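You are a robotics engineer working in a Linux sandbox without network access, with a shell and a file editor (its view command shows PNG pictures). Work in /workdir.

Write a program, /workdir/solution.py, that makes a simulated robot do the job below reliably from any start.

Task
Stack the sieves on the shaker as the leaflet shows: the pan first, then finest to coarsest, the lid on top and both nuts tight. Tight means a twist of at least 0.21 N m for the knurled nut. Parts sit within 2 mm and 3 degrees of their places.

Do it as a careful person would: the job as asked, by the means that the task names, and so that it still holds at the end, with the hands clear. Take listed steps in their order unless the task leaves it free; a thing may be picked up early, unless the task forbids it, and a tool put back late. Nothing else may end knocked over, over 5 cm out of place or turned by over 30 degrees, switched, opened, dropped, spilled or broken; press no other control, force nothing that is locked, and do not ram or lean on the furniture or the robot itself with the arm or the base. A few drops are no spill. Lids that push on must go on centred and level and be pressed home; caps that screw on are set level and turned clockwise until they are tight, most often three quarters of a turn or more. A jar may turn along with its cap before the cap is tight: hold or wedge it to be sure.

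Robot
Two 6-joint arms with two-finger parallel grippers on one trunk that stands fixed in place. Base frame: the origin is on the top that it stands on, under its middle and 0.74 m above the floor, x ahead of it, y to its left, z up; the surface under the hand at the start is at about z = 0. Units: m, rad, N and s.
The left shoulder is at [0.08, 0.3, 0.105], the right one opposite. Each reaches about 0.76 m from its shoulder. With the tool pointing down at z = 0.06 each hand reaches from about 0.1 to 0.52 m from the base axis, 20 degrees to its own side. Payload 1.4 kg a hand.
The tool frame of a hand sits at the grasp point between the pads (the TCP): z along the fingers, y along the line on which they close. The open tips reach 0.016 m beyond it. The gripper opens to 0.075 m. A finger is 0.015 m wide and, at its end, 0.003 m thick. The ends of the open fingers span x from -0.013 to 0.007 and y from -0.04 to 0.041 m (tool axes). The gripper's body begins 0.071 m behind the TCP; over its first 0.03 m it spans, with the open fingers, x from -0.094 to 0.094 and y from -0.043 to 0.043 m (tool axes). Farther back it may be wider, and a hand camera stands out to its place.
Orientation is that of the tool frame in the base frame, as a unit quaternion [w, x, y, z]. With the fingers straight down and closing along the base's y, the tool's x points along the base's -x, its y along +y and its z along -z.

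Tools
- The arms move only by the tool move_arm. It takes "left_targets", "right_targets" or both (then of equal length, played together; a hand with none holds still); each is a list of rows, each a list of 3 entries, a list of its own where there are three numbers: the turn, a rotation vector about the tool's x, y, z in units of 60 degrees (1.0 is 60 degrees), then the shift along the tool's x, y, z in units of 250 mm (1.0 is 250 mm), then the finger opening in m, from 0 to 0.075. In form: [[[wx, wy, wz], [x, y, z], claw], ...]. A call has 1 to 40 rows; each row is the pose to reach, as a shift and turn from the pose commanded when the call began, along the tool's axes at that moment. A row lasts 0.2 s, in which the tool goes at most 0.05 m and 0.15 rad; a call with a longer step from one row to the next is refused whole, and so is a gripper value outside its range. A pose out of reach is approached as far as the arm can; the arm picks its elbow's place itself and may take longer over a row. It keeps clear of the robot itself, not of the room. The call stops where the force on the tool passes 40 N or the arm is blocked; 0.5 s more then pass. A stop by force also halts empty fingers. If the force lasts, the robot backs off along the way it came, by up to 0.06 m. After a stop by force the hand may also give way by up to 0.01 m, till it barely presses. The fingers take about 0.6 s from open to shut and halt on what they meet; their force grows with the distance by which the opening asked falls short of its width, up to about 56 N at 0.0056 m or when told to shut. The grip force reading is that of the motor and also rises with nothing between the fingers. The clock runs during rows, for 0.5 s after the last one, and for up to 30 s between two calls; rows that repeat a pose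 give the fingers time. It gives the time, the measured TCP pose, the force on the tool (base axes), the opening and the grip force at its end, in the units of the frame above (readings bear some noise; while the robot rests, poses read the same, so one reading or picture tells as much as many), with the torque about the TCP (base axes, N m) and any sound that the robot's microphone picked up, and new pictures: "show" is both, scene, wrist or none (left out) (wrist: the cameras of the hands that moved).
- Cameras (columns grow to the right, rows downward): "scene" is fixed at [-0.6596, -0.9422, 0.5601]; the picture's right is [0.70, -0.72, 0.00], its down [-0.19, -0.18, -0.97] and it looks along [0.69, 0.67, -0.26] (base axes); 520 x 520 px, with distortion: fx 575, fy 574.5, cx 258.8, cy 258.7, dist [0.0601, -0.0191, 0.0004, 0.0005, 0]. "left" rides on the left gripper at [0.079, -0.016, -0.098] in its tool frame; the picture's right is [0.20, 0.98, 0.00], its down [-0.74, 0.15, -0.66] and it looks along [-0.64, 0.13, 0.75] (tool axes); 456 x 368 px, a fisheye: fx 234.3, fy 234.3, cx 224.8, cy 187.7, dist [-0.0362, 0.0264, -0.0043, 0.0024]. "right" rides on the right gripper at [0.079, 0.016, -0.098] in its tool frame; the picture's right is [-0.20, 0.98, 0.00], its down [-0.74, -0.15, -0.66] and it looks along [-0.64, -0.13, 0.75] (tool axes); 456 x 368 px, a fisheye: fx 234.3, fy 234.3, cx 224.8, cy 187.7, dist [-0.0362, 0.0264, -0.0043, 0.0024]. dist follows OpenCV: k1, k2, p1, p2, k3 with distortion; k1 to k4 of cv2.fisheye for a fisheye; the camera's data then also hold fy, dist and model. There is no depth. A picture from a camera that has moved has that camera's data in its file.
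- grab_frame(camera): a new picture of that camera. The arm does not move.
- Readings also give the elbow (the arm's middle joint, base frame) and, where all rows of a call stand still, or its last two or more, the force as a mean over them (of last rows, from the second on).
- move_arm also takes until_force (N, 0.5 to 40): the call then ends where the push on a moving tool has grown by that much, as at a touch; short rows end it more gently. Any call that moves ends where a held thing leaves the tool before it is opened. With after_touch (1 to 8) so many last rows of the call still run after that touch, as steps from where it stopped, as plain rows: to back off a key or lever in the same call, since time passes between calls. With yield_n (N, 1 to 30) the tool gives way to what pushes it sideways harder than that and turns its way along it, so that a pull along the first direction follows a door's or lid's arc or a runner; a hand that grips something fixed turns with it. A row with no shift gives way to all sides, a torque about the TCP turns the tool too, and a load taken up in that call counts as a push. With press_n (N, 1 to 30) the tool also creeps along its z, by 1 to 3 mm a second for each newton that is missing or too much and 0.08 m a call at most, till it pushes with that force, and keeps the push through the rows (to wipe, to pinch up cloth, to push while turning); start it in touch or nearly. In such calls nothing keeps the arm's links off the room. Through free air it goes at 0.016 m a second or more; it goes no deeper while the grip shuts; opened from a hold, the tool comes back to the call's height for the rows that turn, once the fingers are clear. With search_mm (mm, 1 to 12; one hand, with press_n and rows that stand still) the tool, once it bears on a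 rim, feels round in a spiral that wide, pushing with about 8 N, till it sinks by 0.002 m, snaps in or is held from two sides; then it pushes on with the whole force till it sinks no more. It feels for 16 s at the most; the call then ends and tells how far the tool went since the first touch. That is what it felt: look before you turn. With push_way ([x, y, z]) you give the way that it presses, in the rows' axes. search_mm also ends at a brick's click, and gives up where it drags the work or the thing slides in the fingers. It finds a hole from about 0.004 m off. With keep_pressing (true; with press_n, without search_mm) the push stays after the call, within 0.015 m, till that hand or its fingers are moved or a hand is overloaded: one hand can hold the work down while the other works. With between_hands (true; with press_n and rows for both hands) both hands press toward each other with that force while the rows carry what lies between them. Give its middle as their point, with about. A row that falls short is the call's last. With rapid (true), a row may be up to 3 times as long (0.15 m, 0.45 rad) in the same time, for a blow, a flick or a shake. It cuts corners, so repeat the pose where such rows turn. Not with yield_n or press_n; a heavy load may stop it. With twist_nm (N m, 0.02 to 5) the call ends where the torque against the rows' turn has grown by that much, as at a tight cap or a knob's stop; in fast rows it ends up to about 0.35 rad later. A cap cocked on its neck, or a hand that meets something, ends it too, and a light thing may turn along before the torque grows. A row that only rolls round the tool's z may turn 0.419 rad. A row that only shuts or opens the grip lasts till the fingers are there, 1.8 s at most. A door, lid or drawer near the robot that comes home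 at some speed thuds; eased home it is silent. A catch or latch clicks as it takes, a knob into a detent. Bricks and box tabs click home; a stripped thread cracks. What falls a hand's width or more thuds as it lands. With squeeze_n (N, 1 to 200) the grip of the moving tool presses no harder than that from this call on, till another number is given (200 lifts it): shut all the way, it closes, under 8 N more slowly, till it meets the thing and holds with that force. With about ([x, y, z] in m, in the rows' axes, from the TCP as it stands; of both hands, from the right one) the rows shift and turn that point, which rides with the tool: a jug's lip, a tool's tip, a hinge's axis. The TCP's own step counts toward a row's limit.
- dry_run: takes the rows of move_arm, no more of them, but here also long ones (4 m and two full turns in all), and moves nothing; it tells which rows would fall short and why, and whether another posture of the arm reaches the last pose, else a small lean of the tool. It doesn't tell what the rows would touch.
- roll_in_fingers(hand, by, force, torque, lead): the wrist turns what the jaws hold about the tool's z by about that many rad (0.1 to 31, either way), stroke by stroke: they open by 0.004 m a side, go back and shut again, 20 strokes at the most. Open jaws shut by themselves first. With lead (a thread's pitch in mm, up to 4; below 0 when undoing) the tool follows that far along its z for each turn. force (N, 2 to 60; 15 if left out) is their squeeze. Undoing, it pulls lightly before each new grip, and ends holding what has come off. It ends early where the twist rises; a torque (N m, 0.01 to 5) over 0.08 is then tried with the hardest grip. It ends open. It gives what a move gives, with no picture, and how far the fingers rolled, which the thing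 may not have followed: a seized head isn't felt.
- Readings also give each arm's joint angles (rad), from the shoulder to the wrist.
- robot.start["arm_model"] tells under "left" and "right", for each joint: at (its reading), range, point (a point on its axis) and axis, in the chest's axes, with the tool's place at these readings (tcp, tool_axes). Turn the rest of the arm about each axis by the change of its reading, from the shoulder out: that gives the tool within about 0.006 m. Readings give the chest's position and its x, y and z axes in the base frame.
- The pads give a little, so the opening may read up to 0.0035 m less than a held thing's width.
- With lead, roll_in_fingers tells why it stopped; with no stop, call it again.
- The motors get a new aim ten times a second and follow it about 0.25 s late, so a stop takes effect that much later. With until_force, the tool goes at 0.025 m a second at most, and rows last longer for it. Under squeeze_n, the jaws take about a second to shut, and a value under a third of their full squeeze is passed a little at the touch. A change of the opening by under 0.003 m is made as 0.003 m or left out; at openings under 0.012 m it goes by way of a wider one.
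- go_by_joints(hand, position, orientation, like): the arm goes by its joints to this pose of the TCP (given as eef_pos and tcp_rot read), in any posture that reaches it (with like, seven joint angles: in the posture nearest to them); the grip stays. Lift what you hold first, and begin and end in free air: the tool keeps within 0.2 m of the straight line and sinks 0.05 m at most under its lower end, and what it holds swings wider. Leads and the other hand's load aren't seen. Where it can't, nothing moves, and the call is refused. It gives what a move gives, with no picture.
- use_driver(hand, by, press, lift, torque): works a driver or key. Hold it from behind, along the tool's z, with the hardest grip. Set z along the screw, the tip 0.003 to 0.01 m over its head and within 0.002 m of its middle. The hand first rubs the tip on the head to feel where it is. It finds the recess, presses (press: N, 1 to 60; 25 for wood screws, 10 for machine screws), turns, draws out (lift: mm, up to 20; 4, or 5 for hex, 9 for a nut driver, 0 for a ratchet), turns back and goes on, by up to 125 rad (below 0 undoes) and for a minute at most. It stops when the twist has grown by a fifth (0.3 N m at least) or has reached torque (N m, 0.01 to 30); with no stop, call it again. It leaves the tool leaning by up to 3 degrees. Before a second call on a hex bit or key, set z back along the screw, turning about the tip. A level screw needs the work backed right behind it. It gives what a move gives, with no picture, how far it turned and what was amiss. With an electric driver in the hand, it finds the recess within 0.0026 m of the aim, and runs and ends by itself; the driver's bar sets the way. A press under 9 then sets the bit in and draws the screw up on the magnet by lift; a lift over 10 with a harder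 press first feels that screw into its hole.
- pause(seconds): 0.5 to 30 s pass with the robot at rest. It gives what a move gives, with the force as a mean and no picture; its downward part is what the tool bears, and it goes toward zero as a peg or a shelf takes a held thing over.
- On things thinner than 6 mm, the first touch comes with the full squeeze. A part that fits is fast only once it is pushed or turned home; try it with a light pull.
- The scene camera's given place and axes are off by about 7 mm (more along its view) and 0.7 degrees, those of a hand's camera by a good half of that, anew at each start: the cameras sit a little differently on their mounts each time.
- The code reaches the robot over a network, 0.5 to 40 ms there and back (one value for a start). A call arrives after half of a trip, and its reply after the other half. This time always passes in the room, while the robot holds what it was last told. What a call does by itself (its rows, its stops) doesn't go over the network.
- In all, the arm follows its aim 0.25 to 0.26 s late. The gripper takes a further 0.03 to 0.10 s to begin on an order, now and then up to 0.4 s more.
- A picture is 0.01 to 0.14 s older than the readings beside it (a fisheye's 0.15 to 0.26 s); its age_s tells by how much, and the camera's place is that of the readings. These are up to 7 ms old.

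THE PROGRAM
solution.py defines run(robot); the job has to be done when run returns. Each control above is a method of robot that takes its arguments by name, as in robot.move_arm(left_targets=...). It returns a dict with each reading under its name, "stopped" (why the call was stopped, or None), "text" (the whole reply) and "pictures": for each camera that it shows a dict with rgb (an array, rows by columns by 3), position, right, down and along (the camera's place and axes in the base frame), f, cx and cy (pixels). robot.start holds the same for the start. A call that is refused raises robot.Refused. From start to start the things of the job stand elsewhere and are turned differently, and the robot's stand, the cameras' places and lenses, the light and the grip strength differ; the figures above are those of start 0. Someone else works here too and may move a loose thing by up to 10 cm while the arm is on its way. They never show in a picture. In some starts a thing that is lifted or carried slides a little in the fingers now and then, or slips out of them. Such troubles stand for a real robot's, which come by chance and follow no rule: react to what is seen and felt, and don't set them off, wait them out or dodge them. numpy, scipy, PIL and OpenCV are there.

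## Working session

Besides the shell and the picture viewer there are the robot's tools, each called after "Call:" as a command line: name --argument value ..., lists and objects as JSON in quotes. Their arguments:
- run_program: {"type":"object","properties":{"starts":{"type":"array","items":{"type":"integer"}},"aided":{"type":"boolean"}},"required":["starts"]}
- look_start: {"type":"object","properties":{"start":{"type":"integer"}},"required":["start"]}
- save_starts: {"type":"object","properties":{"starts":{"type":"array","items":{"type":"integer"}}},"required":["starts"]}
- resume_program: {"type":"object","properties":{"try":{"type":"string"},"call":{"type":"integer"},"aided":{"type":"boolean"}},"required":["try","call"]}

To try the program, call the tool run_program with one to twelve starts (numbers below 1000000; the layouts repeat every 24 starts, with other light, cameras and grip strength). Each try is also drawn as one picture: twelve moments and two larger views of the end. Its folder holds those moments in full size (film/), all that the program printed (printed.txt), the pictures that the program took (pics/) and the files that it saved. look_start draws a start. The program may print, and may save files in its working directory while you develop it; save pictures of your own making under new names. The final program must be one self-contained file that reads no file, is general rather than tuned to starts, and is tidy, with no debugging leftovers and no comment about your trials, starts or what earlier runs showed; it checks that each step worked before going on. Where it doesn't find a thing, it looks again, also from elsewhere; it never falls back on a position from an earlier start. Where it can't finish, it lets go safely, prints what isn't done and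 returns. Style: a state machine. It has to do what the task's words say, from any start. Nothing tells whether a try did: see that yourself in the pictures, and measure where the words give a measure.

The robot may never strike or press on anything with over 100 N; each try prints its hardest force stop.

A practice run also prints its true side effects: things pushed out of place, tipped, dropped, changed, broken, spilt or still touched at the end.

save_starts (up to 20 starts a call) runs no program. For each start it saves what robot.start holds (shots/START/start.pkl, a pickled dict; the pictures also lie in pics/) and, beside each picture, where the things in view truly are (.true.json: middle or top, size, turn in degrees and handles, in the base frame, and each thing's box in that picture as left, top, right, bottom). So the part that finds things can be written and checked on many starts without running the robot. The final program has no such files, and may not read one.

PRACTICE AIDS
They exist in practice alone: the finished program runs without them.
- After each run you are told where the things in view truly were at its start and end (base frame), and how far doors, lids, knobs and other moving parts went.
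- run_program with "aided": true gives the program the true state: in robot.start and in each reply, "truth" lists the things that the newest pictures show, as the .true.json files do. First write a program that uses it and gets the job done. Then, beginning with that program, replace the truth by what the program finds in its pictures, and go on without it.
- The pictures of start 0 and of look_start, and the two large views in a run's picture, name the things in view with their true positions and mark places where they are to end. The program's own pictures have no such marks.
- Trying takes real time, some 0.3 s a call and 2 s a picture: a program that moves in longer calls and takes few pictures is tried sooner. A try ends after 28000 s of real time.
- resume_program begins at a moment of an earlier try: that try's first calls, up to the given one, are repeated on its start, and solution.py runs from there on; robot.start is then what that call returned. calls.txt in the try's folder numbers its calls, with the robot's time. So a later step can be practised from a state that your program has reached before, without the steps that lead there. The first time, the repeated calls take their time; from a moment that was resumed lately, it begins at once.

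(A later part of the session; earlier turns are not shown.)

View /workdir/view/a.png

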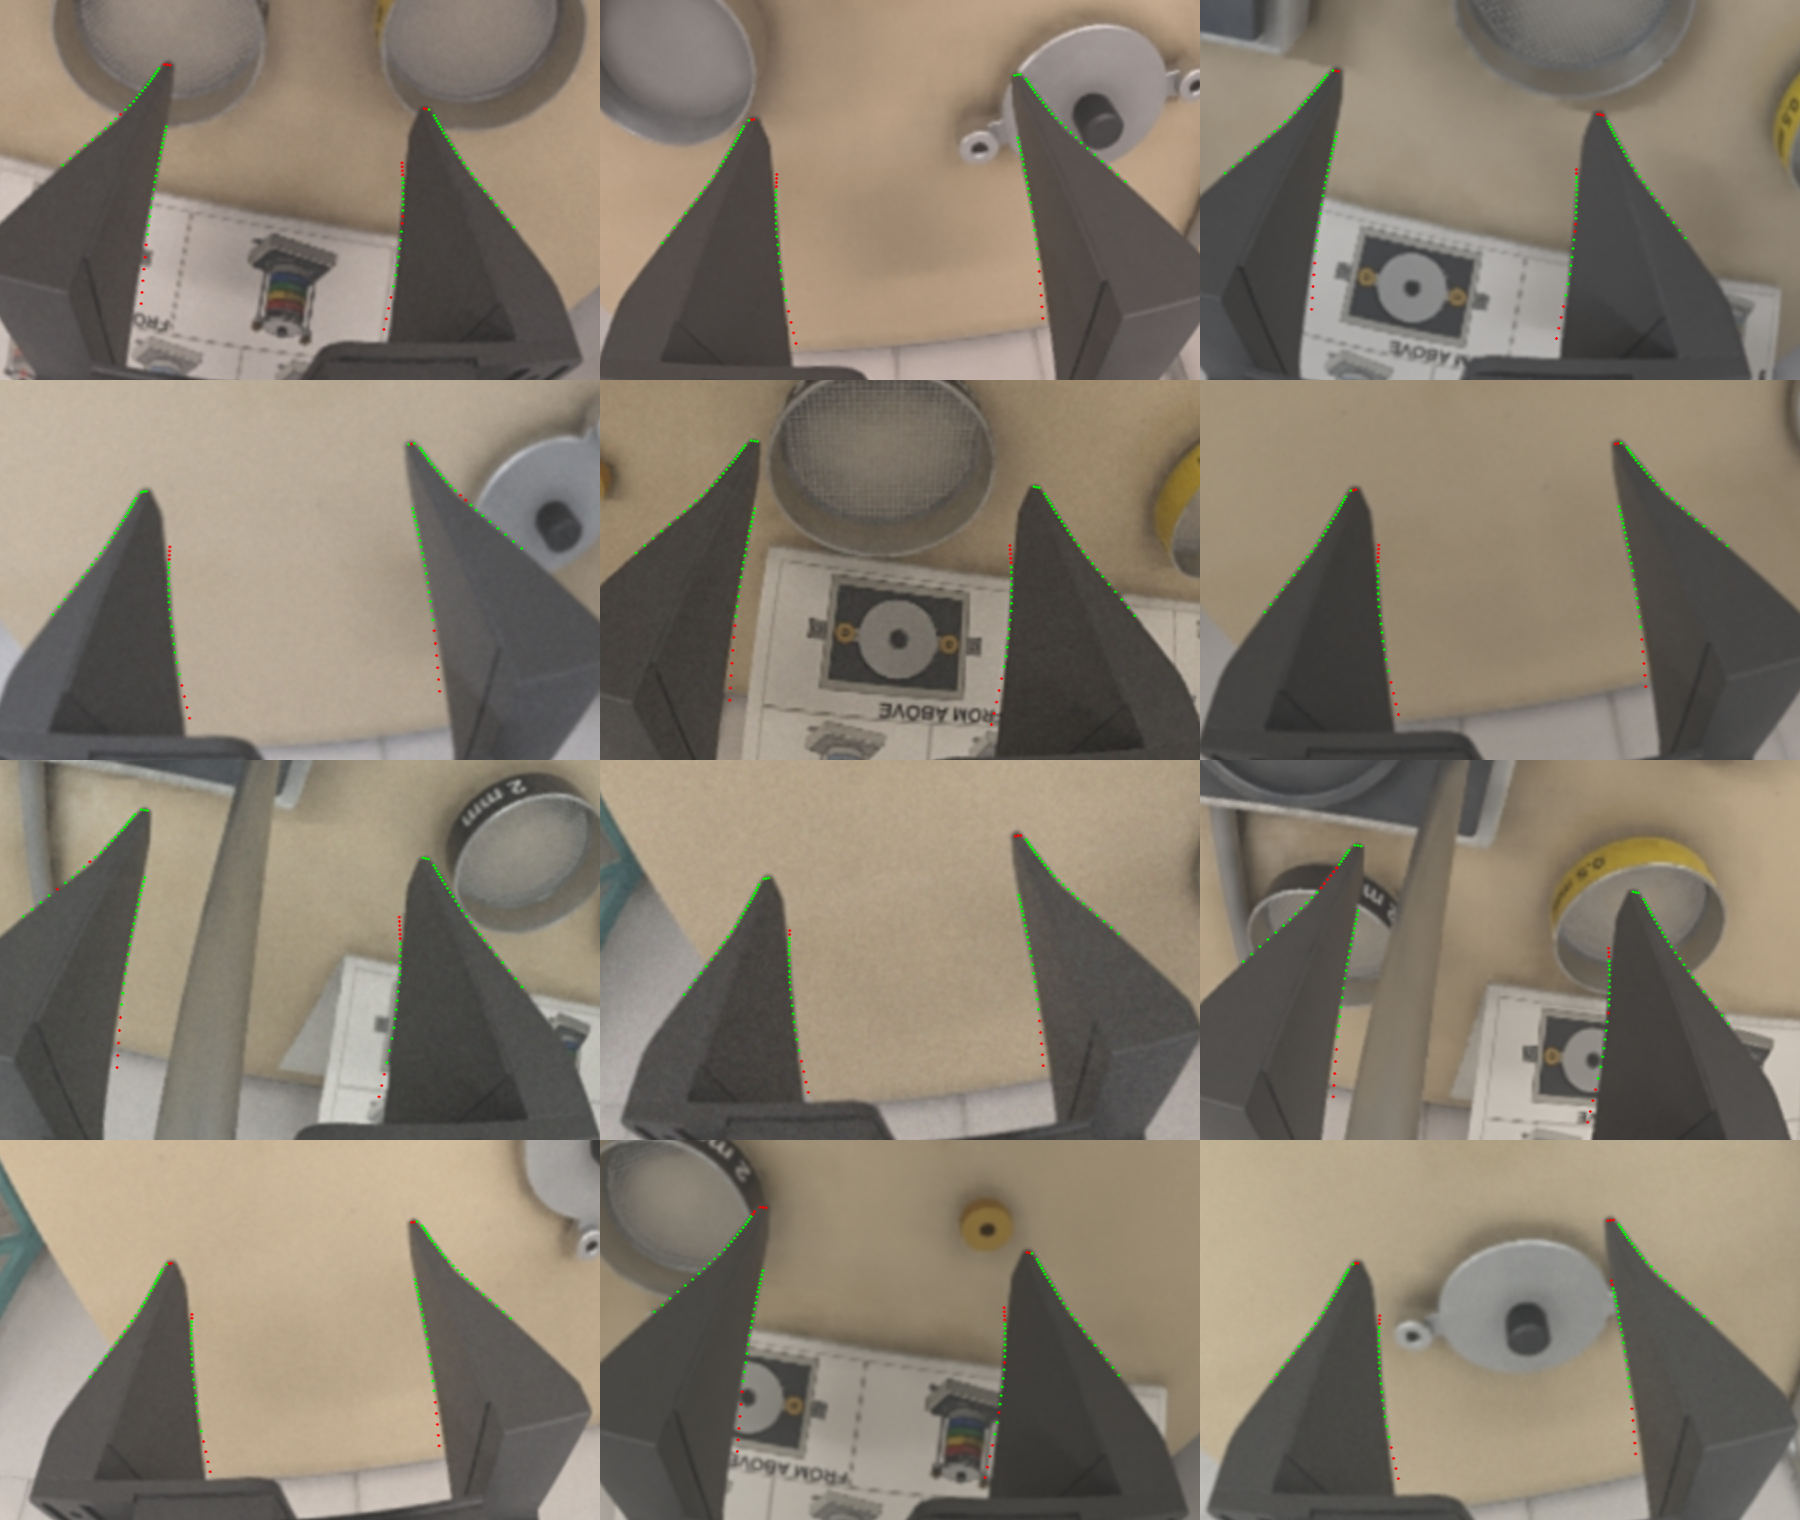

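```bash
cd /workdir; wc -l dev/src/*.py dev/*.py; cat dev/make.sh
```

```text
  188 dev/src/10_geometry.py
  122 dev/src/20_world.py
  150 dev/src/30_models.py
  168 dev/src/32_view.py
  137 dev/src/40_space.py
  141 dev/src/50_arm.py
   55 dev/ba.py
   75 dev/base.py
   21 dev/crops.py
   74 dev/eng0.py
   64 dev/eng1.py
   17 dev/kin0.py
   47 dev/lib.py
   11 dev/mont.py
   22 dev/rig.py
   23 dev/rig2.py
   21 dev/t1.py
   19 dev/t10.py
   30 dev/t11.py
    9 dev/t12.py
    9 dev/t13.py
   13 dev/t14.py
    9 dev/t2.py
   32 dev/t3.py
   23 dev/t4.py
   12 dev/t5.py
   16 dev/t6.py
   37 dev/t7.py
    8 dev/t8.py
    9 dev/t9.py
   16 dev/table.py
   10 dev/w.py
   49 dev/x14.py
   43 dev/x17.py
   11 dev/zoom.py
 1691 total
#!/bin/sh
# make.sh [extra files]: concatenate the modules into solution.py
cd /workdir; cat dev/src/*.py "$@" > solution.py; python -m py_compile solution.py && wc -l solution.py
```

```bash
cd /workdir; cat dev/src/10_geometry.py dev/src/20_world.py
```

```text
"""Stack the test sieves on their shaker, put the lid on and tighten both nuts.

The hand cameras fit edge models of the things; one Kalman filter keeps their
poses together with the errors of both arms. A state machine (class Job) finds,
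takes, carries and seats one part after the other and checks every step.
"""
import itertools

import cv2
import numpy as np
from scipy.sparse.csgraph import dijkstra
from scipy.spatial.transform import Rotation

# ------------------------------------------------------------------ the things (m)

RINGS = ['pan', 'blue sieve', 'green sieve', 'yellow sieve', 'red sieve', 'black sieve']
NUTS = ['first nut', 'second nut']
PARTS = RINGS + ['lid'] + NUTS

RING_R, RING_BORE, RING_H, RING_SKIRT = 0.052, 0.0497, 0.034, 0.008
BAND_R, BAND_FOOT, BAND_TOP = 0.0522, 0.009, 0.033
LID_R, LID_SKIRT, LID_TOP, KNOB_R, KNOB_TOP = 0.054, 0.006, 0.014, 0.012, 0.038
BUSH_R, BUSH_BORE, BUSH_TOP = 0.012, 0.0045, 0.022
NUT_R, NUT_BORE, NUT_H, COLLAR_R, COLLAR_H = 0.0135, 0.004, 0.015, 0.008, 0.005
PLATE_X, PLATE_Y, PLATE_FOOT, PLATE_TOP = 0.060, 0.0835, 0.034, 0.046
SEAT_BORE, SEAT_R, SEAT_TOP = 0.050, 0.056, 0.055
ROD_Y, ROD_R, ROD_TOP = 0.070, 0.0038, 0.2495
THREAD_START = 0.2345  # height of a nut's underside where the thread takes it

# ------------------------------------------------------------------ poses

X, Y, Z = 0, 1, 2
UP = np.array([0.0, 0.0, 1.0])


def turn(axis, angle):
    """Rotation(s) about a coordinate axis as 4x4 matrices."""
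    angle = np.asarray(angle, float)
    i, j = (axis + 1) % 3, (axis + 2) % 3
    pose = np.tile(np.eye(4), angle.shape + (1, 1))
    pose[..., i, i] = pose[..., j, j] = np.cos(angle)
    pose[..., j, i] = np.sin(angle)
    pose[..., i, j] = -np.sin(angle)
    return pose


def shift(offset):
    offset = np.asarray(offset, float)
    pose = np.tile(np.eye(4), offset.shape[:-1] + (1, 1))
    pose[..., :3, 3] = offset
    return pose


def rise(height):
    return shift(UP * height)


def inverse(pose):
    return np.linalg.inv(pose)


def carry(pose, points):
    """Points (n, 3) as seen from the parent frame of the pose(s)."""
    return np.asarray(points, float) @ pose[..., :3, :3].swapaxes(-1, -2) + pose[..., None, :3, 3]


def upright(six):
    """Pose(s) from x, y, z, the lean about x and y, and the yaw."""
    six = np.asarray(six, float)
    return shift(six[..., :3]) @ turn(X, six[..., 3]) @ turn(Y, six[..., 4]) @ turn(Z, six[..., 5])


def six_of(pose):
    return np.r_[pose[:3, 3], Rotation.from_matrix(pose[:3, :3]).as_euler('XYZ')]


def nudge(pose, step):
    """The pose shifted by step[:3] and turned about its own origin by step[3:], in parent axes."""
    moved = shift(pose[:3, 3] + step[:3])
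    moved[:3, :3] = Rotation.from_rotvec(step[3:]).as_matrix() @ pose[:3, :3]
    return moved


def step_between(start, end):
    """The step(s) for which nudge(start, step) is end."""
    spin = Rotation.from_matrix(end[..., :3, :3] @ start[..., :3, :3].swapaxes(-1, -2))
    return np.concatenate([end[..., :3, 3] - start[..., :3, 3], spin.as_rotvec()], -1)


def blend(start, end, count):
    step = step_between(start, end)
    return np.array([nudge(start, step * k / count) for k in range(count + 1)])


def lean_of(pose):
    return np.arccos(np.clip(pose[2, 2], -1, 1))


def yaw_of(pose):
    return np.arctan2(pose[1, 0], pose[0, 0])


def wrap(angle, period=2 * np.pi):
    return (angle + period / 2) % period - period / 2


def grid(*axes):
    return np.stack(np.meshgrid(*axes, indexing='ij'), -1).reshape(-1, len(axes))


def length(vectors):
    return np.linalg.norm(vectors, axis=-1)


# ------------------------------------------------------------------ the arms

SIDES = {'left': 1, 'right': -1}
DOWN = np.diag([-1.0, 1.0, -1.0, 1.0])
UPPER_ARM, FOREARM, WRIST_DROP, SHOULDER_OUT = 0.264, (0.245, 0.060), 0.074, 0.02
WRIST_IN_TOOL = np.array([-0.044, 0.0, -0.1663])
JOINT_LOW = np.array([-2.58, -1.535, 0.035, -1.535, -1.535, -2.059])
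JOINT_HIGH = np.array([2.58, 2.059, 3.054, 1.535, 1.535, 2.059])


def arm_base(side):
    return np.array([0.06, 0.3 * SIDES[side], 0.105])


def bearing(side, point):
    """Direction of a point from the arm's base."""
    base = arm_base(side)
    return np.arctan2(point[..., 1] - base[1], point[..., 0] - base[0])


def camera_mount(side):
    sign = SIDES[side]
    return shift([0.0785, -0.016 * sign, -0.0984]) @ turn(Z, 2.9383 * sign) @ turn(Y, 0.7163) @ turn(Z, -np.pi / 2)


def link_frames(side, q):
    """Frames of the upper arm, forearm, wrist link and tool at joint angles q."""
    upper = shift(arm_base(side)) @ turn(Z, q[..., 0]) @ shift([SHOULDER_OUT, 0, 0]) @ turn(Y, q[..., 1])
    fore = upper @ rise(UPPER_ARM) @ turn(Y, q[..., 2] - np.pi / 2)
    wrist = fore @ shift([FOREARM[0], 0, FOREARM[1]]) @ turn(Y, q[..., 3] - np.pi / 2)
    tool = wrist @ rise(-WRIST_DROP) @ turn(X, q[..., 4]) @ turn(Z, q[..., 5]) @ DOWN @ shift(-WRIST_IN_TOOL)
    return upper, fore, wrist, tool


def forward(side, q):
    return link_frames(side, q)[-1]


def backward(side, tool):
    """Joint angles for tool pose(s); NaN where the arm is too short."""
    centre = carry(tool, [WRIST_IN_TOOL])[..., 0, :] - arm_base(side)
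    swing = np.arctan2(centre[..., 1], centre[..., 0])
    hand = turn(Z, -swing) @ tool @ DOWN
    pitch = np.arctan2(hand[..., 0, 2], hand[..., 2, 2])
    out = length(centre[..., :2]) - SHOULDER_OUT + WRIST_DROP * np.sin(pitch)
    high = centre[..., 2] + WRIST_DROP * np.cos(pitch)
    fore = np.hypot(*FOREARM)
    cosine = (out ** 2 + high ** 2 - UPPER_ARM ** 2 - fore ** 2) / (2 * UPPER_ARM * fore)
    bend = np.arccos(np.where(np.abs(cosine) <= 1, cosine, np.nan))
    shoulder = np.arctan2(out, high) - np.arctan2(fore * np.sin(bend), UPPER_ARM + fore * cosine)
    elbow = bend + np.arctan2(FOREARM[1], FOREARM[0])
    return np.stack([swing, shoulder, elbow, pitch + np.pi - shoulder - elbow,
                     np.arcsin(np.clip(-hand[..., 1, 2], -1, 1)),
                     np.arctan2(hand[..., 1, 0], hand[..., 1, 1])], -1)


def joint_room(q):
    """How far the joints are from their limits; a stretched elbow counts as a limit."""
    room = np.minimum(q - JOINT_LOW, JOINT_HIGH - q).min(-1)
    return np.nan_to_num(np.minimum(room, (q[..., 2] - 0.45) / 2), nan=-1.0)


def stance_pose(stance):
    """Tool pose(s) from x, y, z, the heading and the tilt of the fingers out of the vertical."""
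    stance = np.asarray(stance, float)
    return shift(stance[..., :3]) @ turn(Z, stance[..., 3]) @ turn(Y, -stance[..., 4]) @ DOWN


def stance_of(tool):
    heading = np.arctan2(-tool[0, 1], tool[1, 1])
    ahead = tool[0, 2] * np.cos(heading) + tool[1, 2] * np.sin(heading)
    return np.r_[tool[:3, 3], heading, np.arctan2(ahead, -tool[2, 2])]


# ------------------------------------------------------------------ what is known

WANDER = np.radians([0.2, 0.2, 0.25, 0.3, 0.3, 0.3])  # the share of the joint errors that changes with posture
ON_TABLE = (0.0003, 0.003, 0.003)  # spread of the height and the two leans of a thing that stands on the table


class World:
    """Kalman filter over the errors of the arms and cameras and the poses of the things."""

    def __init__(self, joints):
        spreads = {}
        for side in SIDES:
            spreads[side, 'zero'] = np.radians([1.0, 1.0, 1.2, 2.5, 2.0, 2.5])
            spreads[side, 'wander'] = WANDER
            spreads[side, 'base'] = [0.006, 0.006, 0.002]
            spreads[side, 'mount'] = [0.004] * 3 + [0.008] * 3
        for name in PARTS + ['shaker']:
            spreads[name] = [0.0] * 6
        ends = np.cumsum([len(s) for s in spreads.values()])
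        self.slot = {key: slice(end - len(s), end) for (key, s), end in zip(spreads.items(), ends)}
        self.mean = np.zeros(ends[-1])
        self.cov = np.diag(np.concatenate(list(spreads.values())) ** 2)
        self.joints = dict(joints)
        self.known = set()
        self.holder = {}  # name: (side, frame in the tool in which its pose is kept)

    def part(self, key, state=None):
        return (self.mean if state is None else state)[..., self.slot[key]]

    def joint_error(self, side, state=None):
        return self.part((side, 'zero'), state) + self.part((side, 'wander'), state)

    def tool(self, side, state=None):
        return shift(self.part((side, 'base'), state)) @ forward(side, self.joints[side] + self.joint_error(side, state))

    def joints_for(self, side, tools):
        """The readings at which the tool truly is at these poses."""
        return backward(side, shift(-self.part((side, 'base'))) @ tools) - self.joint_error(side)

    def mount(self, side, state=None):
        return camera_mount(side) @ upright(self.part((side, 'mount'), state))

    def camera(self, side, state=None):
        return self.tool(side, state) @ self.mount(side, state)

    def pose(self, name, state=None):
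        pose = upright(self.part(name, state))
        if name in self.holder:
            side, frame = self.holder[name]
            return self.tool(side, state) @ frame @ pose
        return pose

    def in_tool(self, name):
        return self.holder[name][1] @ upright(self.part(name))

    def standing(self, but=()):
        return {name: self.pose(name) for name in sorted(self.known) if name not in self.holder and name not in but}

    def linearise(self, pose_at):
        """A pose that depends on the state, and its derivative by the state."""
        poses = pose_at(self.mean + 1e-6 * np.eye(len(self.mean) + 1, len(self.mean), -1))
        return poses[0], step_between(poses[0], poses[1:]).T / 1e-6

    def expect(self, pose_at):
        pose, slope = self.linearise(pose_at)
        return pose, slope @ self.cov @ slope.T

    def observe(self, pose_at, measured, weight):
        """Take in a measured pose with the information matrix weight."""
        prior = self.mean.copy()
        for _ in range(3):
            pose, slope = self.linearise(pose_at)
            gain = self.cov @ slope.T @ np.linalg.solve(np.eye(6) + weight @ slope @ self.cov @ slope.T, weight)
            self.mean = prior + gain @ (step_between(pose, measured) + slope @ (self.mean - prior))
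        self.cov -= gain @ slope @ self.cov
        self.cov = (self.cov + self.cov.T) / 2

    def arm_moved(self, side, joints):
        distance = length(joints - self.joints[side])
        self.joints[side] = joints
        if distance > 0.003:
            keep, slot = np.exp(-0.04 - distance / 0.8), self.slot[side, 'wander']
            self.mean[slot] *= keep
            self.cov[slot] *= keep
            self.cov[:, slot] *= keep
            self.loosen((side, 'wander'), WANDER * np.sqrt(1 - keep ** 2))

    def loosen(self, key, spread):
        self.cov[self.slot[key], self.slot[key]] += np.diag(np.square(spread))

    def put(self, name, pose, spread):
        """Start afresh on a thing that stands at this pose."""
        slot = self.slot[name]
        self.holder.pop(name, None)
        self.known.add(name)
        self.mean[slot] = six_of(pose)
        self.cov[slot] = self.cov[:, slot] = 0
        self.loosen(name, spread)

    def derive(self, name, pose_at, spread, holder=None):
        """Set a thing's pose (in its holder's frame) to a function of the state."""
        slot = self.slot[name]
        pose, slope = self.linearise(pose_at)
        change = np.eye(len(self.mean))
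        change[slot] = slope
        self.cov = change @ self.cov @ change.T
        self.mean[slot] = six_of(pose)
        self.loosen(name, spread)
        self.known.add(name)
        self.holder.pop(name, None)
        if holder:
            self.holder[name] = holder

    def attach(self, name, side, spread):
        frame = inverse(self.tool(side)) @ shift(self.pose(name)[:3, 3])
        self.derive(name, lambda s: inverse(self.tool(side, s) @ frame) @ self.pose(name, s), spread, (side, frame))

    def forget(self, name):
        self.holder.pop(name, None)
        self.known.discard(name)
```

```bash
cd /workdir; cat dev/src/30_models.py dev/src/32_view.py
```

```text
# ------------------------------------------------------------------ what the things look like

# A tint says how brightness, red minus green and green minus blue change towards the inside of an edge.
DARK, BRIGHT, ANY, BRASS = (-1, 0, 0), (1, 0, 0), (1, 1.5, 1.5), (0, 0.6, 1.2)
BAND_TINT = {'blue sieve': (0, -0.33, -0.94), 'green sieve': (0, -0.73, 0.68), 'yellow sieve': (0, 0.24, 0.97),
             'red sieve': (0, 1, 0), 'black sieve': DARK}
FINGER_Z = np.array([0.014, 0.006, -0.004, -0.016, -0.030])
FINGER_THICK = np.array([0.003, 0.004, 0.006, 0.010, 0.016])
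FINGER_BACK = np.array([-0.013, -0.016, -0.021, -0.031, -0.048])
FINGER_FRONT, FINGER_END = 0.007, 0.016


def solids(name):
    """Upright cylinders (x, y, radius, bottom, top) that make up a thing, in its own frame."""
    if name in NUTS:
        return [(0, 0, NUT_R, COLLAR_H, NUT_H), (0, 0, COLLAR_R, 0, COLLAR_H)]
    if name == 'lid':
        return ([(0, 0, LID_R, LID_SKIRT, LID_TOP), (0, 0, 0.049, 0, LID_SKIRT), (0, 0, KNOB_R, LID_TOP, KNOB_TOP)]
                + [(x, 0, BUSH_R, LID_SKIRT, BUSH_TOP) for x in (-ROD_Y, ROD_Y)])
    if name == 'shaker':
        return [(0, 0, PLATE_X, 0, PLATE_TOP)] + [(0, y, ROD_R, 0, ROD_TOP) for y in (-ROD_Y, ROD_Y)]
    return [(0, 0, RING_R, RING_SKIRT, RING_H), (0, 0, 0.049, 0, RING_SKIRT)]


def edge(points, along, inward, tint):
    """Samples of an edge: the point, the stretch that it stands for, the way to the inside (or 0) and the tint."""
    return np.stack(np.broadcast_arrays(points, along, np.asarray(inward, float), np.asarray(tint, float)), 1)


def line(start, end, inward, tint, count):
    start, end = np.asarray(start, float), np.asarray(end, float)
    along = (end - start) / count
    return edge(start + (np.arange(count)[:, None] + 0.5) * along, along, inward, tint)


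def arc(eye, centre, radius, facing, inward, tint, count=72):
    """A level circle: its near side (facing 1), far side (-1) or all of it (0); inward is (to the axis, up)."""
    angle = (np.arange(count) + 0.5) * 2 * np.pi / count
    out = np.c_[np.cos(angle), np.sin(angle), np.zeros(count)]
    points = np.asarray(centre, float) + radius * out
    samples = edge(points, np.cross(UP, out) * radius * 2 * np.pi / count, inward[1] * UP - inward[0] * out, tint)
    return samples[facing * (out * (eye - points)).sum(1) >= abs(facing) * 0.08 * length(eye - points)]


def flanks(eye, centre, radius, bottom, top, tint, count=6):
    """The two outlines of an upright cylinder."""
    to_eye = eye[:2] - centre
    spread = np.arccos(min(radius / length(to_eye), 1))
    lines = []
    for angle in np.arctan2(to_eye[1], to_eye[0]) + np.array([spread, -spread]):
        out = np.array([np.cos(angle), np.sin(angle), 0])
        foot = np.r_[centre, 0] + radius * out
        lines.append(line(foot + bottom * UP, foot + top * UP, -out * (tint != ANY), tint, count))
    return np.vstack(lines)


def ring_edges(name, eye):
    edges = [arc(eye, (0, 0, RING_H), RING_BORE, 0, (1, 0), DARK), arc(eye, (0, 0, RING_H), RING_R, -1, (0, 0), ANY)]
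    if name in BAND_TINT:
        tint = BAND_TINT[name]
        return edges + [arc(eye, (0, 0, BAND_TOP), BAND_R, 1, (0, -1), tint, 120),
                        arc(eye, (0, 0, BAND_FOOT), BAND_R, 1, (0, 1), tint, 120),
                        flanks(eye, (0, 0), BAND_R, BAND_FOOT + 0.001, BAND_TOP - 0.001, tint)]
    edges += [flanks(eye, (0, 0), RING_R, RING_SKIRT + 0.001, RING_H - 0.002, ANY)]
    return edges + [arc(eye, (0, 0, RING_H), RING_R, 1, *(((1, 0), BRIGHT) if name == 'pan' else ((0, 0), ANY)))]


def lid_edges(eye):
    edges = [arc(eye, (0, 0, LID_TOP), LID_R, 0, (0, 0), ANY, 96),
             arc(eye, (0, 0, KNOB_TOP), KNOB_R, -1, (1, 0), DARK, 30),
             arc(eye, (0, 0, LID_TOP), KNOB_R, 1, (1, 0), DARK, 30),
             flanks(eye, (0, 0), KNOB_R, LID_TOP + 0.002, KNOB_TOP - 0.002, DARK)]
    for x in (-ROD_Y, ROD_Y):
        edges += [arc(eye, (x, 0, BUSH_TOP), BUSH_R, 0, (0, 0), ANY, 24),
                  arc(eye, (x, 0, LID_SKIRT), BUSH_R, 1, (0, 0), ANY, 24),
                  arc(eye, (x, 0, BUSH_TOP), BUSH_BORE, 0, (1, 0), DARK, 16),
                  flanks(eye, (x, 0), BUSH_R, LID_SKIRT + 0.001, BUSH_TOP - 0.001, ANY)]
    return edges


def nut_edges(eye):
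    return [arc(eye, (0, 0, NUT_H), NUT_R, -1, (1, 0), BRASS, 40),
            arc(eye, (0, 0, COLLAR_H), NUT_R, 1, (1, 0), BRASS, 40),
            arc(eye, (0, 0, 0), COLLAR_R, 1, (1, 0), BRASS, 24),
            arc(eye, (0, 0, NUT_H), NUT_BORE, 0, (1, 0), tuple(-0.7 * np.array(BRASS)), 16),
            flanks(eye, (0, 0), NUT_R, COLLAR_H + 0.001, NUT_H - 0.001, BRASS, 4)]


def shaker_edges(eye):
    edges = [arc(eye, (0, 0, SEAT_TOP), SEAT_BORE, 0, (1, 0), (-2, 0, 0)),
             arc(eye, (0, 0, SEAT_TOP), SEAT_R, 1, (1, 0), (2, 0, 0)),
             arc(eye, (0, 0, PLATE_TOP), SEAT_BORE, -1, (1, 0), (2, 0, 0))]
    corners = np.array([(1, -1), (1, 1), (-1, 1), (-1, -1)]) * [PLATE_X, PLATE_Y]
    for start, end in zip(corners, np.roll(corners, -1, 0)):
        out = np.r_[start + end, 0] / length(start + end)
        height = PLATE_FOOT if out[:2] @ (eye[:2] - start) > 0 else PLATE_TOP
        margin = 0.04 * (end - start)
        edges.append(line([*start + margin, height], [*end - margin, height], -out, DARK, 30))
    for y in (-ROD_Y, ROD_Y):
        edges += [flanks(eye, (0, y), ROD_R, 0.06, ROD_TOP - 0.004, ANY, 45),
                  arc(eye, (0, y, ROD_TOP - 0.0005), ROD_R - 0.0008, -1 if eye[2] > ROD_TOP else 1, (0, 0), ANY, 10)]
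    return edges


def finger_edges(gap):
    edges = []
    for sign in (1, -1):
        outer = np.c_[np.full(len(FINGER_Z), FINGER_FRONT), sign * (gap / 2 + FINGER_THICK), FINGER_Z]
        inner = np.c_[FINGER_BACK, np.full(len(FINGER_Z), sign * gap / 2), FINGER_Z]
        for points, inward in ((outer, -sign), (inner, sign)):
            edges += [line(a, b, (0, inward, 0), DARK, 6) for a, b in zip(points, points[1:])]
        tip = np.array([FINGER_FRONT, sign * gap / 2, FINGER_END])
        edges.append(line(tip, tip + [0, sign * 0.0025, 0], -UP, DARK, 3))
    return np.vstack(edges)


def hand_hulls(gap):
    """Convex pieces of the hand that its camera sees, in the tool frame."""
    cuts = [(-0.013, 0.003, 0.016), (-0.025, 0.007, -0.01), (-0.075, 0.026, -0.052), (-0.088, 0.026, -0.068)]
    rings = np.array([[(x, y + gap / 2, z) for x in (back, 0.008) for y in (0, thick)] for back, thick, z in cuts])
    fingers = [np.vstack(rings[k:k + 2]) * [1, sign, 1] for k in range(3) for sign in (1, -1)]
    return fingers + [grid((-0.09, 0.01), np.linspace(-0.05, 0.05, 5), (-0.063, -0.16))]


def unhidden(points, eye, blocks):
    """Which points can be seen from the eye past the cylinders."""
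    free = np.ones(len(points), bool)
    sight = eye - points
    for x, y, radius, bottom, top in blocks:
        first, last = np.sort((np.array([[bottom + 0.0006], [top - 0.0006]]) - points[:, 2]) / sight[:, 2], 0).clip(0, 1)
        offset = points[:, :2] - (x, y)
        nearest = np.clip(-(offset * sight[:, :2]).sum(1) / (sight[:, :2] ** 2).sum(1), first, last)
        free &= (last <= first) | (length(offset + nearest[:, None] * sight[:, :2]) > radius - 0.0006)
    return free


def thing_edges(name, eye):
    """The edges of a thing that show from an eye in its own frame."""
    if name in NUTS:
        edges = nut_edges(eye)
    elif name == 'lid':
        edges = lid_edges(eye)
    elif name == 'shaker':
        edges = shaker_edges(eye)
    else:
        edges = ring_edges(name, eye)
    edges = np.vstack(edges)
    return edges[unhidden(edges[:, 0], eye, solids(name))]


# ------------------------------------------------------------------ fitting edges in a picture

FAINT = 0.025  # relative change of brightness per pixel at which an edge counts half


class Fit:
    """A pose in the camera frame, its information matrix, the share and the pixel length of the edges found."""

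    def __init__(self, pose, weight, score, extent, surprise):
        self.pose, self.weight, self.score, self.extent, self.surprise = pose, weight, score, extent, surprise
        self.merit = score - 0.004 * surprise


class View:
    """One fisheye picture of a hand camera."""

    def __init__(self, picture, gains):
        self.focal = np.array([picture['f'], picture.get('fy', picture['f'])])
        self.centre = np.array([picture['cx'], picture['cy']])
        self.dist = picture['dist']
        self.rgb = cv2.GaussianBlur(picture['rgb'].astype(np.float32) * np.float32(gains), (0, 0), 0.6)
        red, green, blue = np.moveaxis(self.rgb, 2, 0)
        self.planes = np.dstack([self.rgb.mean(2), red - green, green - blue])
        self.all_pixels = np.dstack(np.mgrid[:red.shape[0], :red.shape[1]][::-1])
        self.valid = length((self.all_pixels - self.centre) / self.focal) < 1.01
        self.valid[:3] = self.valid[-3:] = self.valid[:, :3] = self.valid[:, -3:] = False
        self.blockers = {}  # name: the camera's pose in that thing's frame, inverted
        self.slopes = {}

    def bend(self, angle):
        square = angle * angle
        k1, k2, k3, k4 = self.dist
        return 1 + square * (k1 + square * (k2 + square * (k3 + square * k4)))

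    def pixels(self, points):
        aside = np.hypot(points[..., 0], points[..., 1]) + 1e-9
        angle = np.arctan2(aside, points[..., 2])
        return self.centre + self.focal * points[..., :2] * (angle * self.bend(angle) / aside)[..., None]

    def rays(self, pixels):
        offset = (pixels - self.centre) / self.focal
        angle = bent = length(offset) + 1e-9
        for _ in range(6):
            angle = bent / self.bend(angle)
        return np.concatenate([offset * (np.sin(angle) / bent)[..., None], np.cos(angle)[..., None]], -1)

    def cells(self, pixels):
        rows, columns = self.valid.shape
        return (np.clip(pixels[..., 1] + 0.5, 0, rows - 1).astype(int), np.clip(pixels[..., 0] + 0.5, 0, columns - 1).astype(int))

    def mask_hand(self, mount, gap):
        mask = np.zeros(self.valid.shape, np.uint8)
        for hull in hand_hulls(gap):
            cv2.fillConvexPoly(mask, cv2.convexHull(self.pixels(carry(inverse(mount), hull)).round().astype(np.int32)), 1)
        self.valid &= cv2.dilate(mask, cv2.getStructuringElement(cv2.MORPH_ELLIPSE, (7, 7))) == 0

    def shows(self, points, but=None):
        """Which points of the camera frame lie in the picture, hidden by neither the hand nor another thing."""
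        free = self.valid[self.cells(self.pixels(points))]
        for name, pose in self.blockers.items():
            if name != but and free.any():
                into = inverse(pose)
                free &= unhidden(carry(into, points), into[:3, 3], solids(name))
        return free

    def project(self, edges, pose):
        """Pixels, normals (towards the inside) and pixel lengths of edge samples at the pose(s)."""
        pixels, ahead, inside = (self.pixels(carry(pose, edges[:, 0] + 0.01 * way))
                                 for way in (0, edges[:, 1], 0.01 * edges[:, 2]))
        along = (ahead - pixels) * 100
        stretch = length(along) + 1e-9
        normals = along[..., ::-1] * [1, -1] / stretch[..., None]
        normals *= np.where((normals * (inside - pixels)).sum(-1) < 0, -1, 1)[..., None]
        return pixels, normals, stretch

    def motion(self, edges, pose, normals):
        """How far each sample moves along its normal for a step of the pose."""
        points = carry(pose, edges[:, 0])
        moved = self.pixels(points + 1e-6 * np.eye(3)[:, None]) - self.pixels(points)
        by_shift = (moved * normals).sum(-1).T / 1e-6
        return np.c_[by_shift, np.cross(points - pose[:3, 3], by_shift)]

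    @staticmethod
    def response(slope, edges):
        tinted = slope * edges[:, 3]
        return np.where(edges[:, 2].any(1), tinted.sum(-1).clip(0), length(tinted))

    def match(self, edges, poses, blur):
        """A quick score of how well the edges fit at each of many poses."""
        if blur not in self.slopes:
            soft = cv2.GaussianBlur(self.planes, (0, 0), blur)
            scale = np.hypot(1, blur) / 8 / (soft[..., :1] + 20)
            self.slopes[blur] = [cv2.Sobel(soft, -1, 1 - k, k) * scale for k in (0, 1)]
        scores = []
        for batch in np.array_split(poses, len(poses) // 1000 + 1):
            pixels, normals, stretch = self.project(edges, batch)
            cells = self.cells(pixels)
            right, down = (slope[cells] for slope in self.slopes[blur])
            across = self.response(right * normals[..., :1] + down * normals[..., 1:], edges) ** 2
            astray = length((down * normals[..., :1] - right * normals[..., 1:]) * edges[:, 3]) ** 2
            each = np.where(self.valid[cells], across / (across + 6 * astray + FAINT ** 2), 0.25)
            scores.append((each * stretch).sum(1) / stretch.sum(1))
        return np.concatenate(scores)

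    def offsets(self, edges, pixels, normals, reach):
        """For each sample the way along its normal to the likeliest edge, and the trust in it."""
        half = int(np.ceil(5 * reach)) + 2
        way = np.arange(-half, half + 1)[:, None] * 0.5
        along = normals[:, ::-1] * [1, -1]
        profile = sum(cv2.remap(self.planes, np.float32(pixels + way[..., None] * normals + side * along), None,
                                cv2.INTER_LINEAR, borderMode=cv2.BORDER_REPLICATE) for side in (-1.2, 0, 1.2)) / 3
        strength = self.response((profile[2:] - profile[:-2]) / (profile[..., :1].mean(0) + 20), edges)
        before, here, after = strength[:-2], strength[1:-1], strength[2:]
        peak = (here > before) & (here >= after)
        place = way[2:-2] + 0.25 * peak * (before - after) / np.minimum(before - 2 * here + after, -1e-9)
        trust = peak * here ** 2 / (here ** 2 + FAINT ** 2) * np.exp(-0.5 * (place / reach) ** 2)
        best = (trust * here ** 0.3).argmax(0), np.arange(len(edges))
        return place[best], trust[best]

    def visible(self, name, pose, edges=None):
        edges = thing_edges(name, inverse(pose)[:3, 3]) if edges is None else edges
        return edges[self.shows(carry(pose, edges[:, 0]), name)]

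    def refine(self, name, pose, expected, cov, edges=None):
        stiffness = np.linalg.inv(cov + 1e-9 * np.eye(6))
        for reach in (2.5, 1.8, 1.3, 1.0, 0.8, 0.8):
            seen = self.visible(name, pose, edges)
            if len(seen) < 8:
                return None
            pixels, normals, stretch = self.project(seen, pose)
            offset, trust = self.offsets(seen, pixels, normals, reach)
            motion = self.motion(seen, pose, normals)
            weighted = motion.T * trust * np.minimum(stretch / 3, 1) / (1.2 * reach) ** 2
            weight, pull = weighted @ motion, weighted @ offset
            alone = nudge(pose, np.linalg.solve(weight + np.diag([400] * 3 + [25] * 3), pull))
            pose = nudge(pose, np.linalg.solve(weight + stiffness, pull - stiffness @ step_between(expected, pose)))
        drift = step_between(expected, pose)
        return Fit(alone, weight, trust @ stretch / stretch.sum(), stretch.sum(), drift @ stiffness @ drift)

    def fit(self, name, expected, cov, edges=None):
        """Find a thing near its expected pose in the camera frame; None if too little of it shows."""
        seen = self.visible(name, expected, edges)
        if len(seen) < 8:
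            return None
        motion = self.motion(seen, expected, self.project(seen, expected)[1])
        root = np.linalg.cholesky(cov + 1e-9 * np.eye(6))
        _, spread, ways = np.linalg.svd(motion @ root / np.sqrt(len(seen)), full_matrices=False)
        starts = [expected]
        if spread[0] > 0.7:
            spread = spread[:4].clip(1e-6)
            pitch = 1.5
            while np.prod(2 * np.floor(3 * spread / pitch) + 1) > 4000:
                pitch *= 1.15
            tries = grid(*[np.arange(-int(3 * s / pitch), int(3 * s / pitch) + 1) * pitch / s for s in spread])
            tries = tries[length(tries) < 3.3]
            steps = tries @ ways[:4] @ root.T
            poses = shift(expected[:3, 3] + steps[:, :3])
            poses[:, :3, :3] = Rotation.from_rotvec(steps[:, 3:]).as_matrix() @ expected[:3, :3]
            scores = self.match(seen[::len(seen) // 70 + 1], poses, 1.0 if pitch < 2 else 2.0) - 0.004 * length(tries) ** 2
            for _ in range(3):
                best = scores.argmax()
                if scores[best] > 0.15:
                    starts.append(poses[best])
                scores[length((tries - tries[best]) * spread) < 2.2 * pitch] = -1
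        fits = [self.refine(name, start, expected, cov, edges) for start in starts]
        return max((fit for fit in fits if fit), key=lambda fit: fit.merit, default=None)
```

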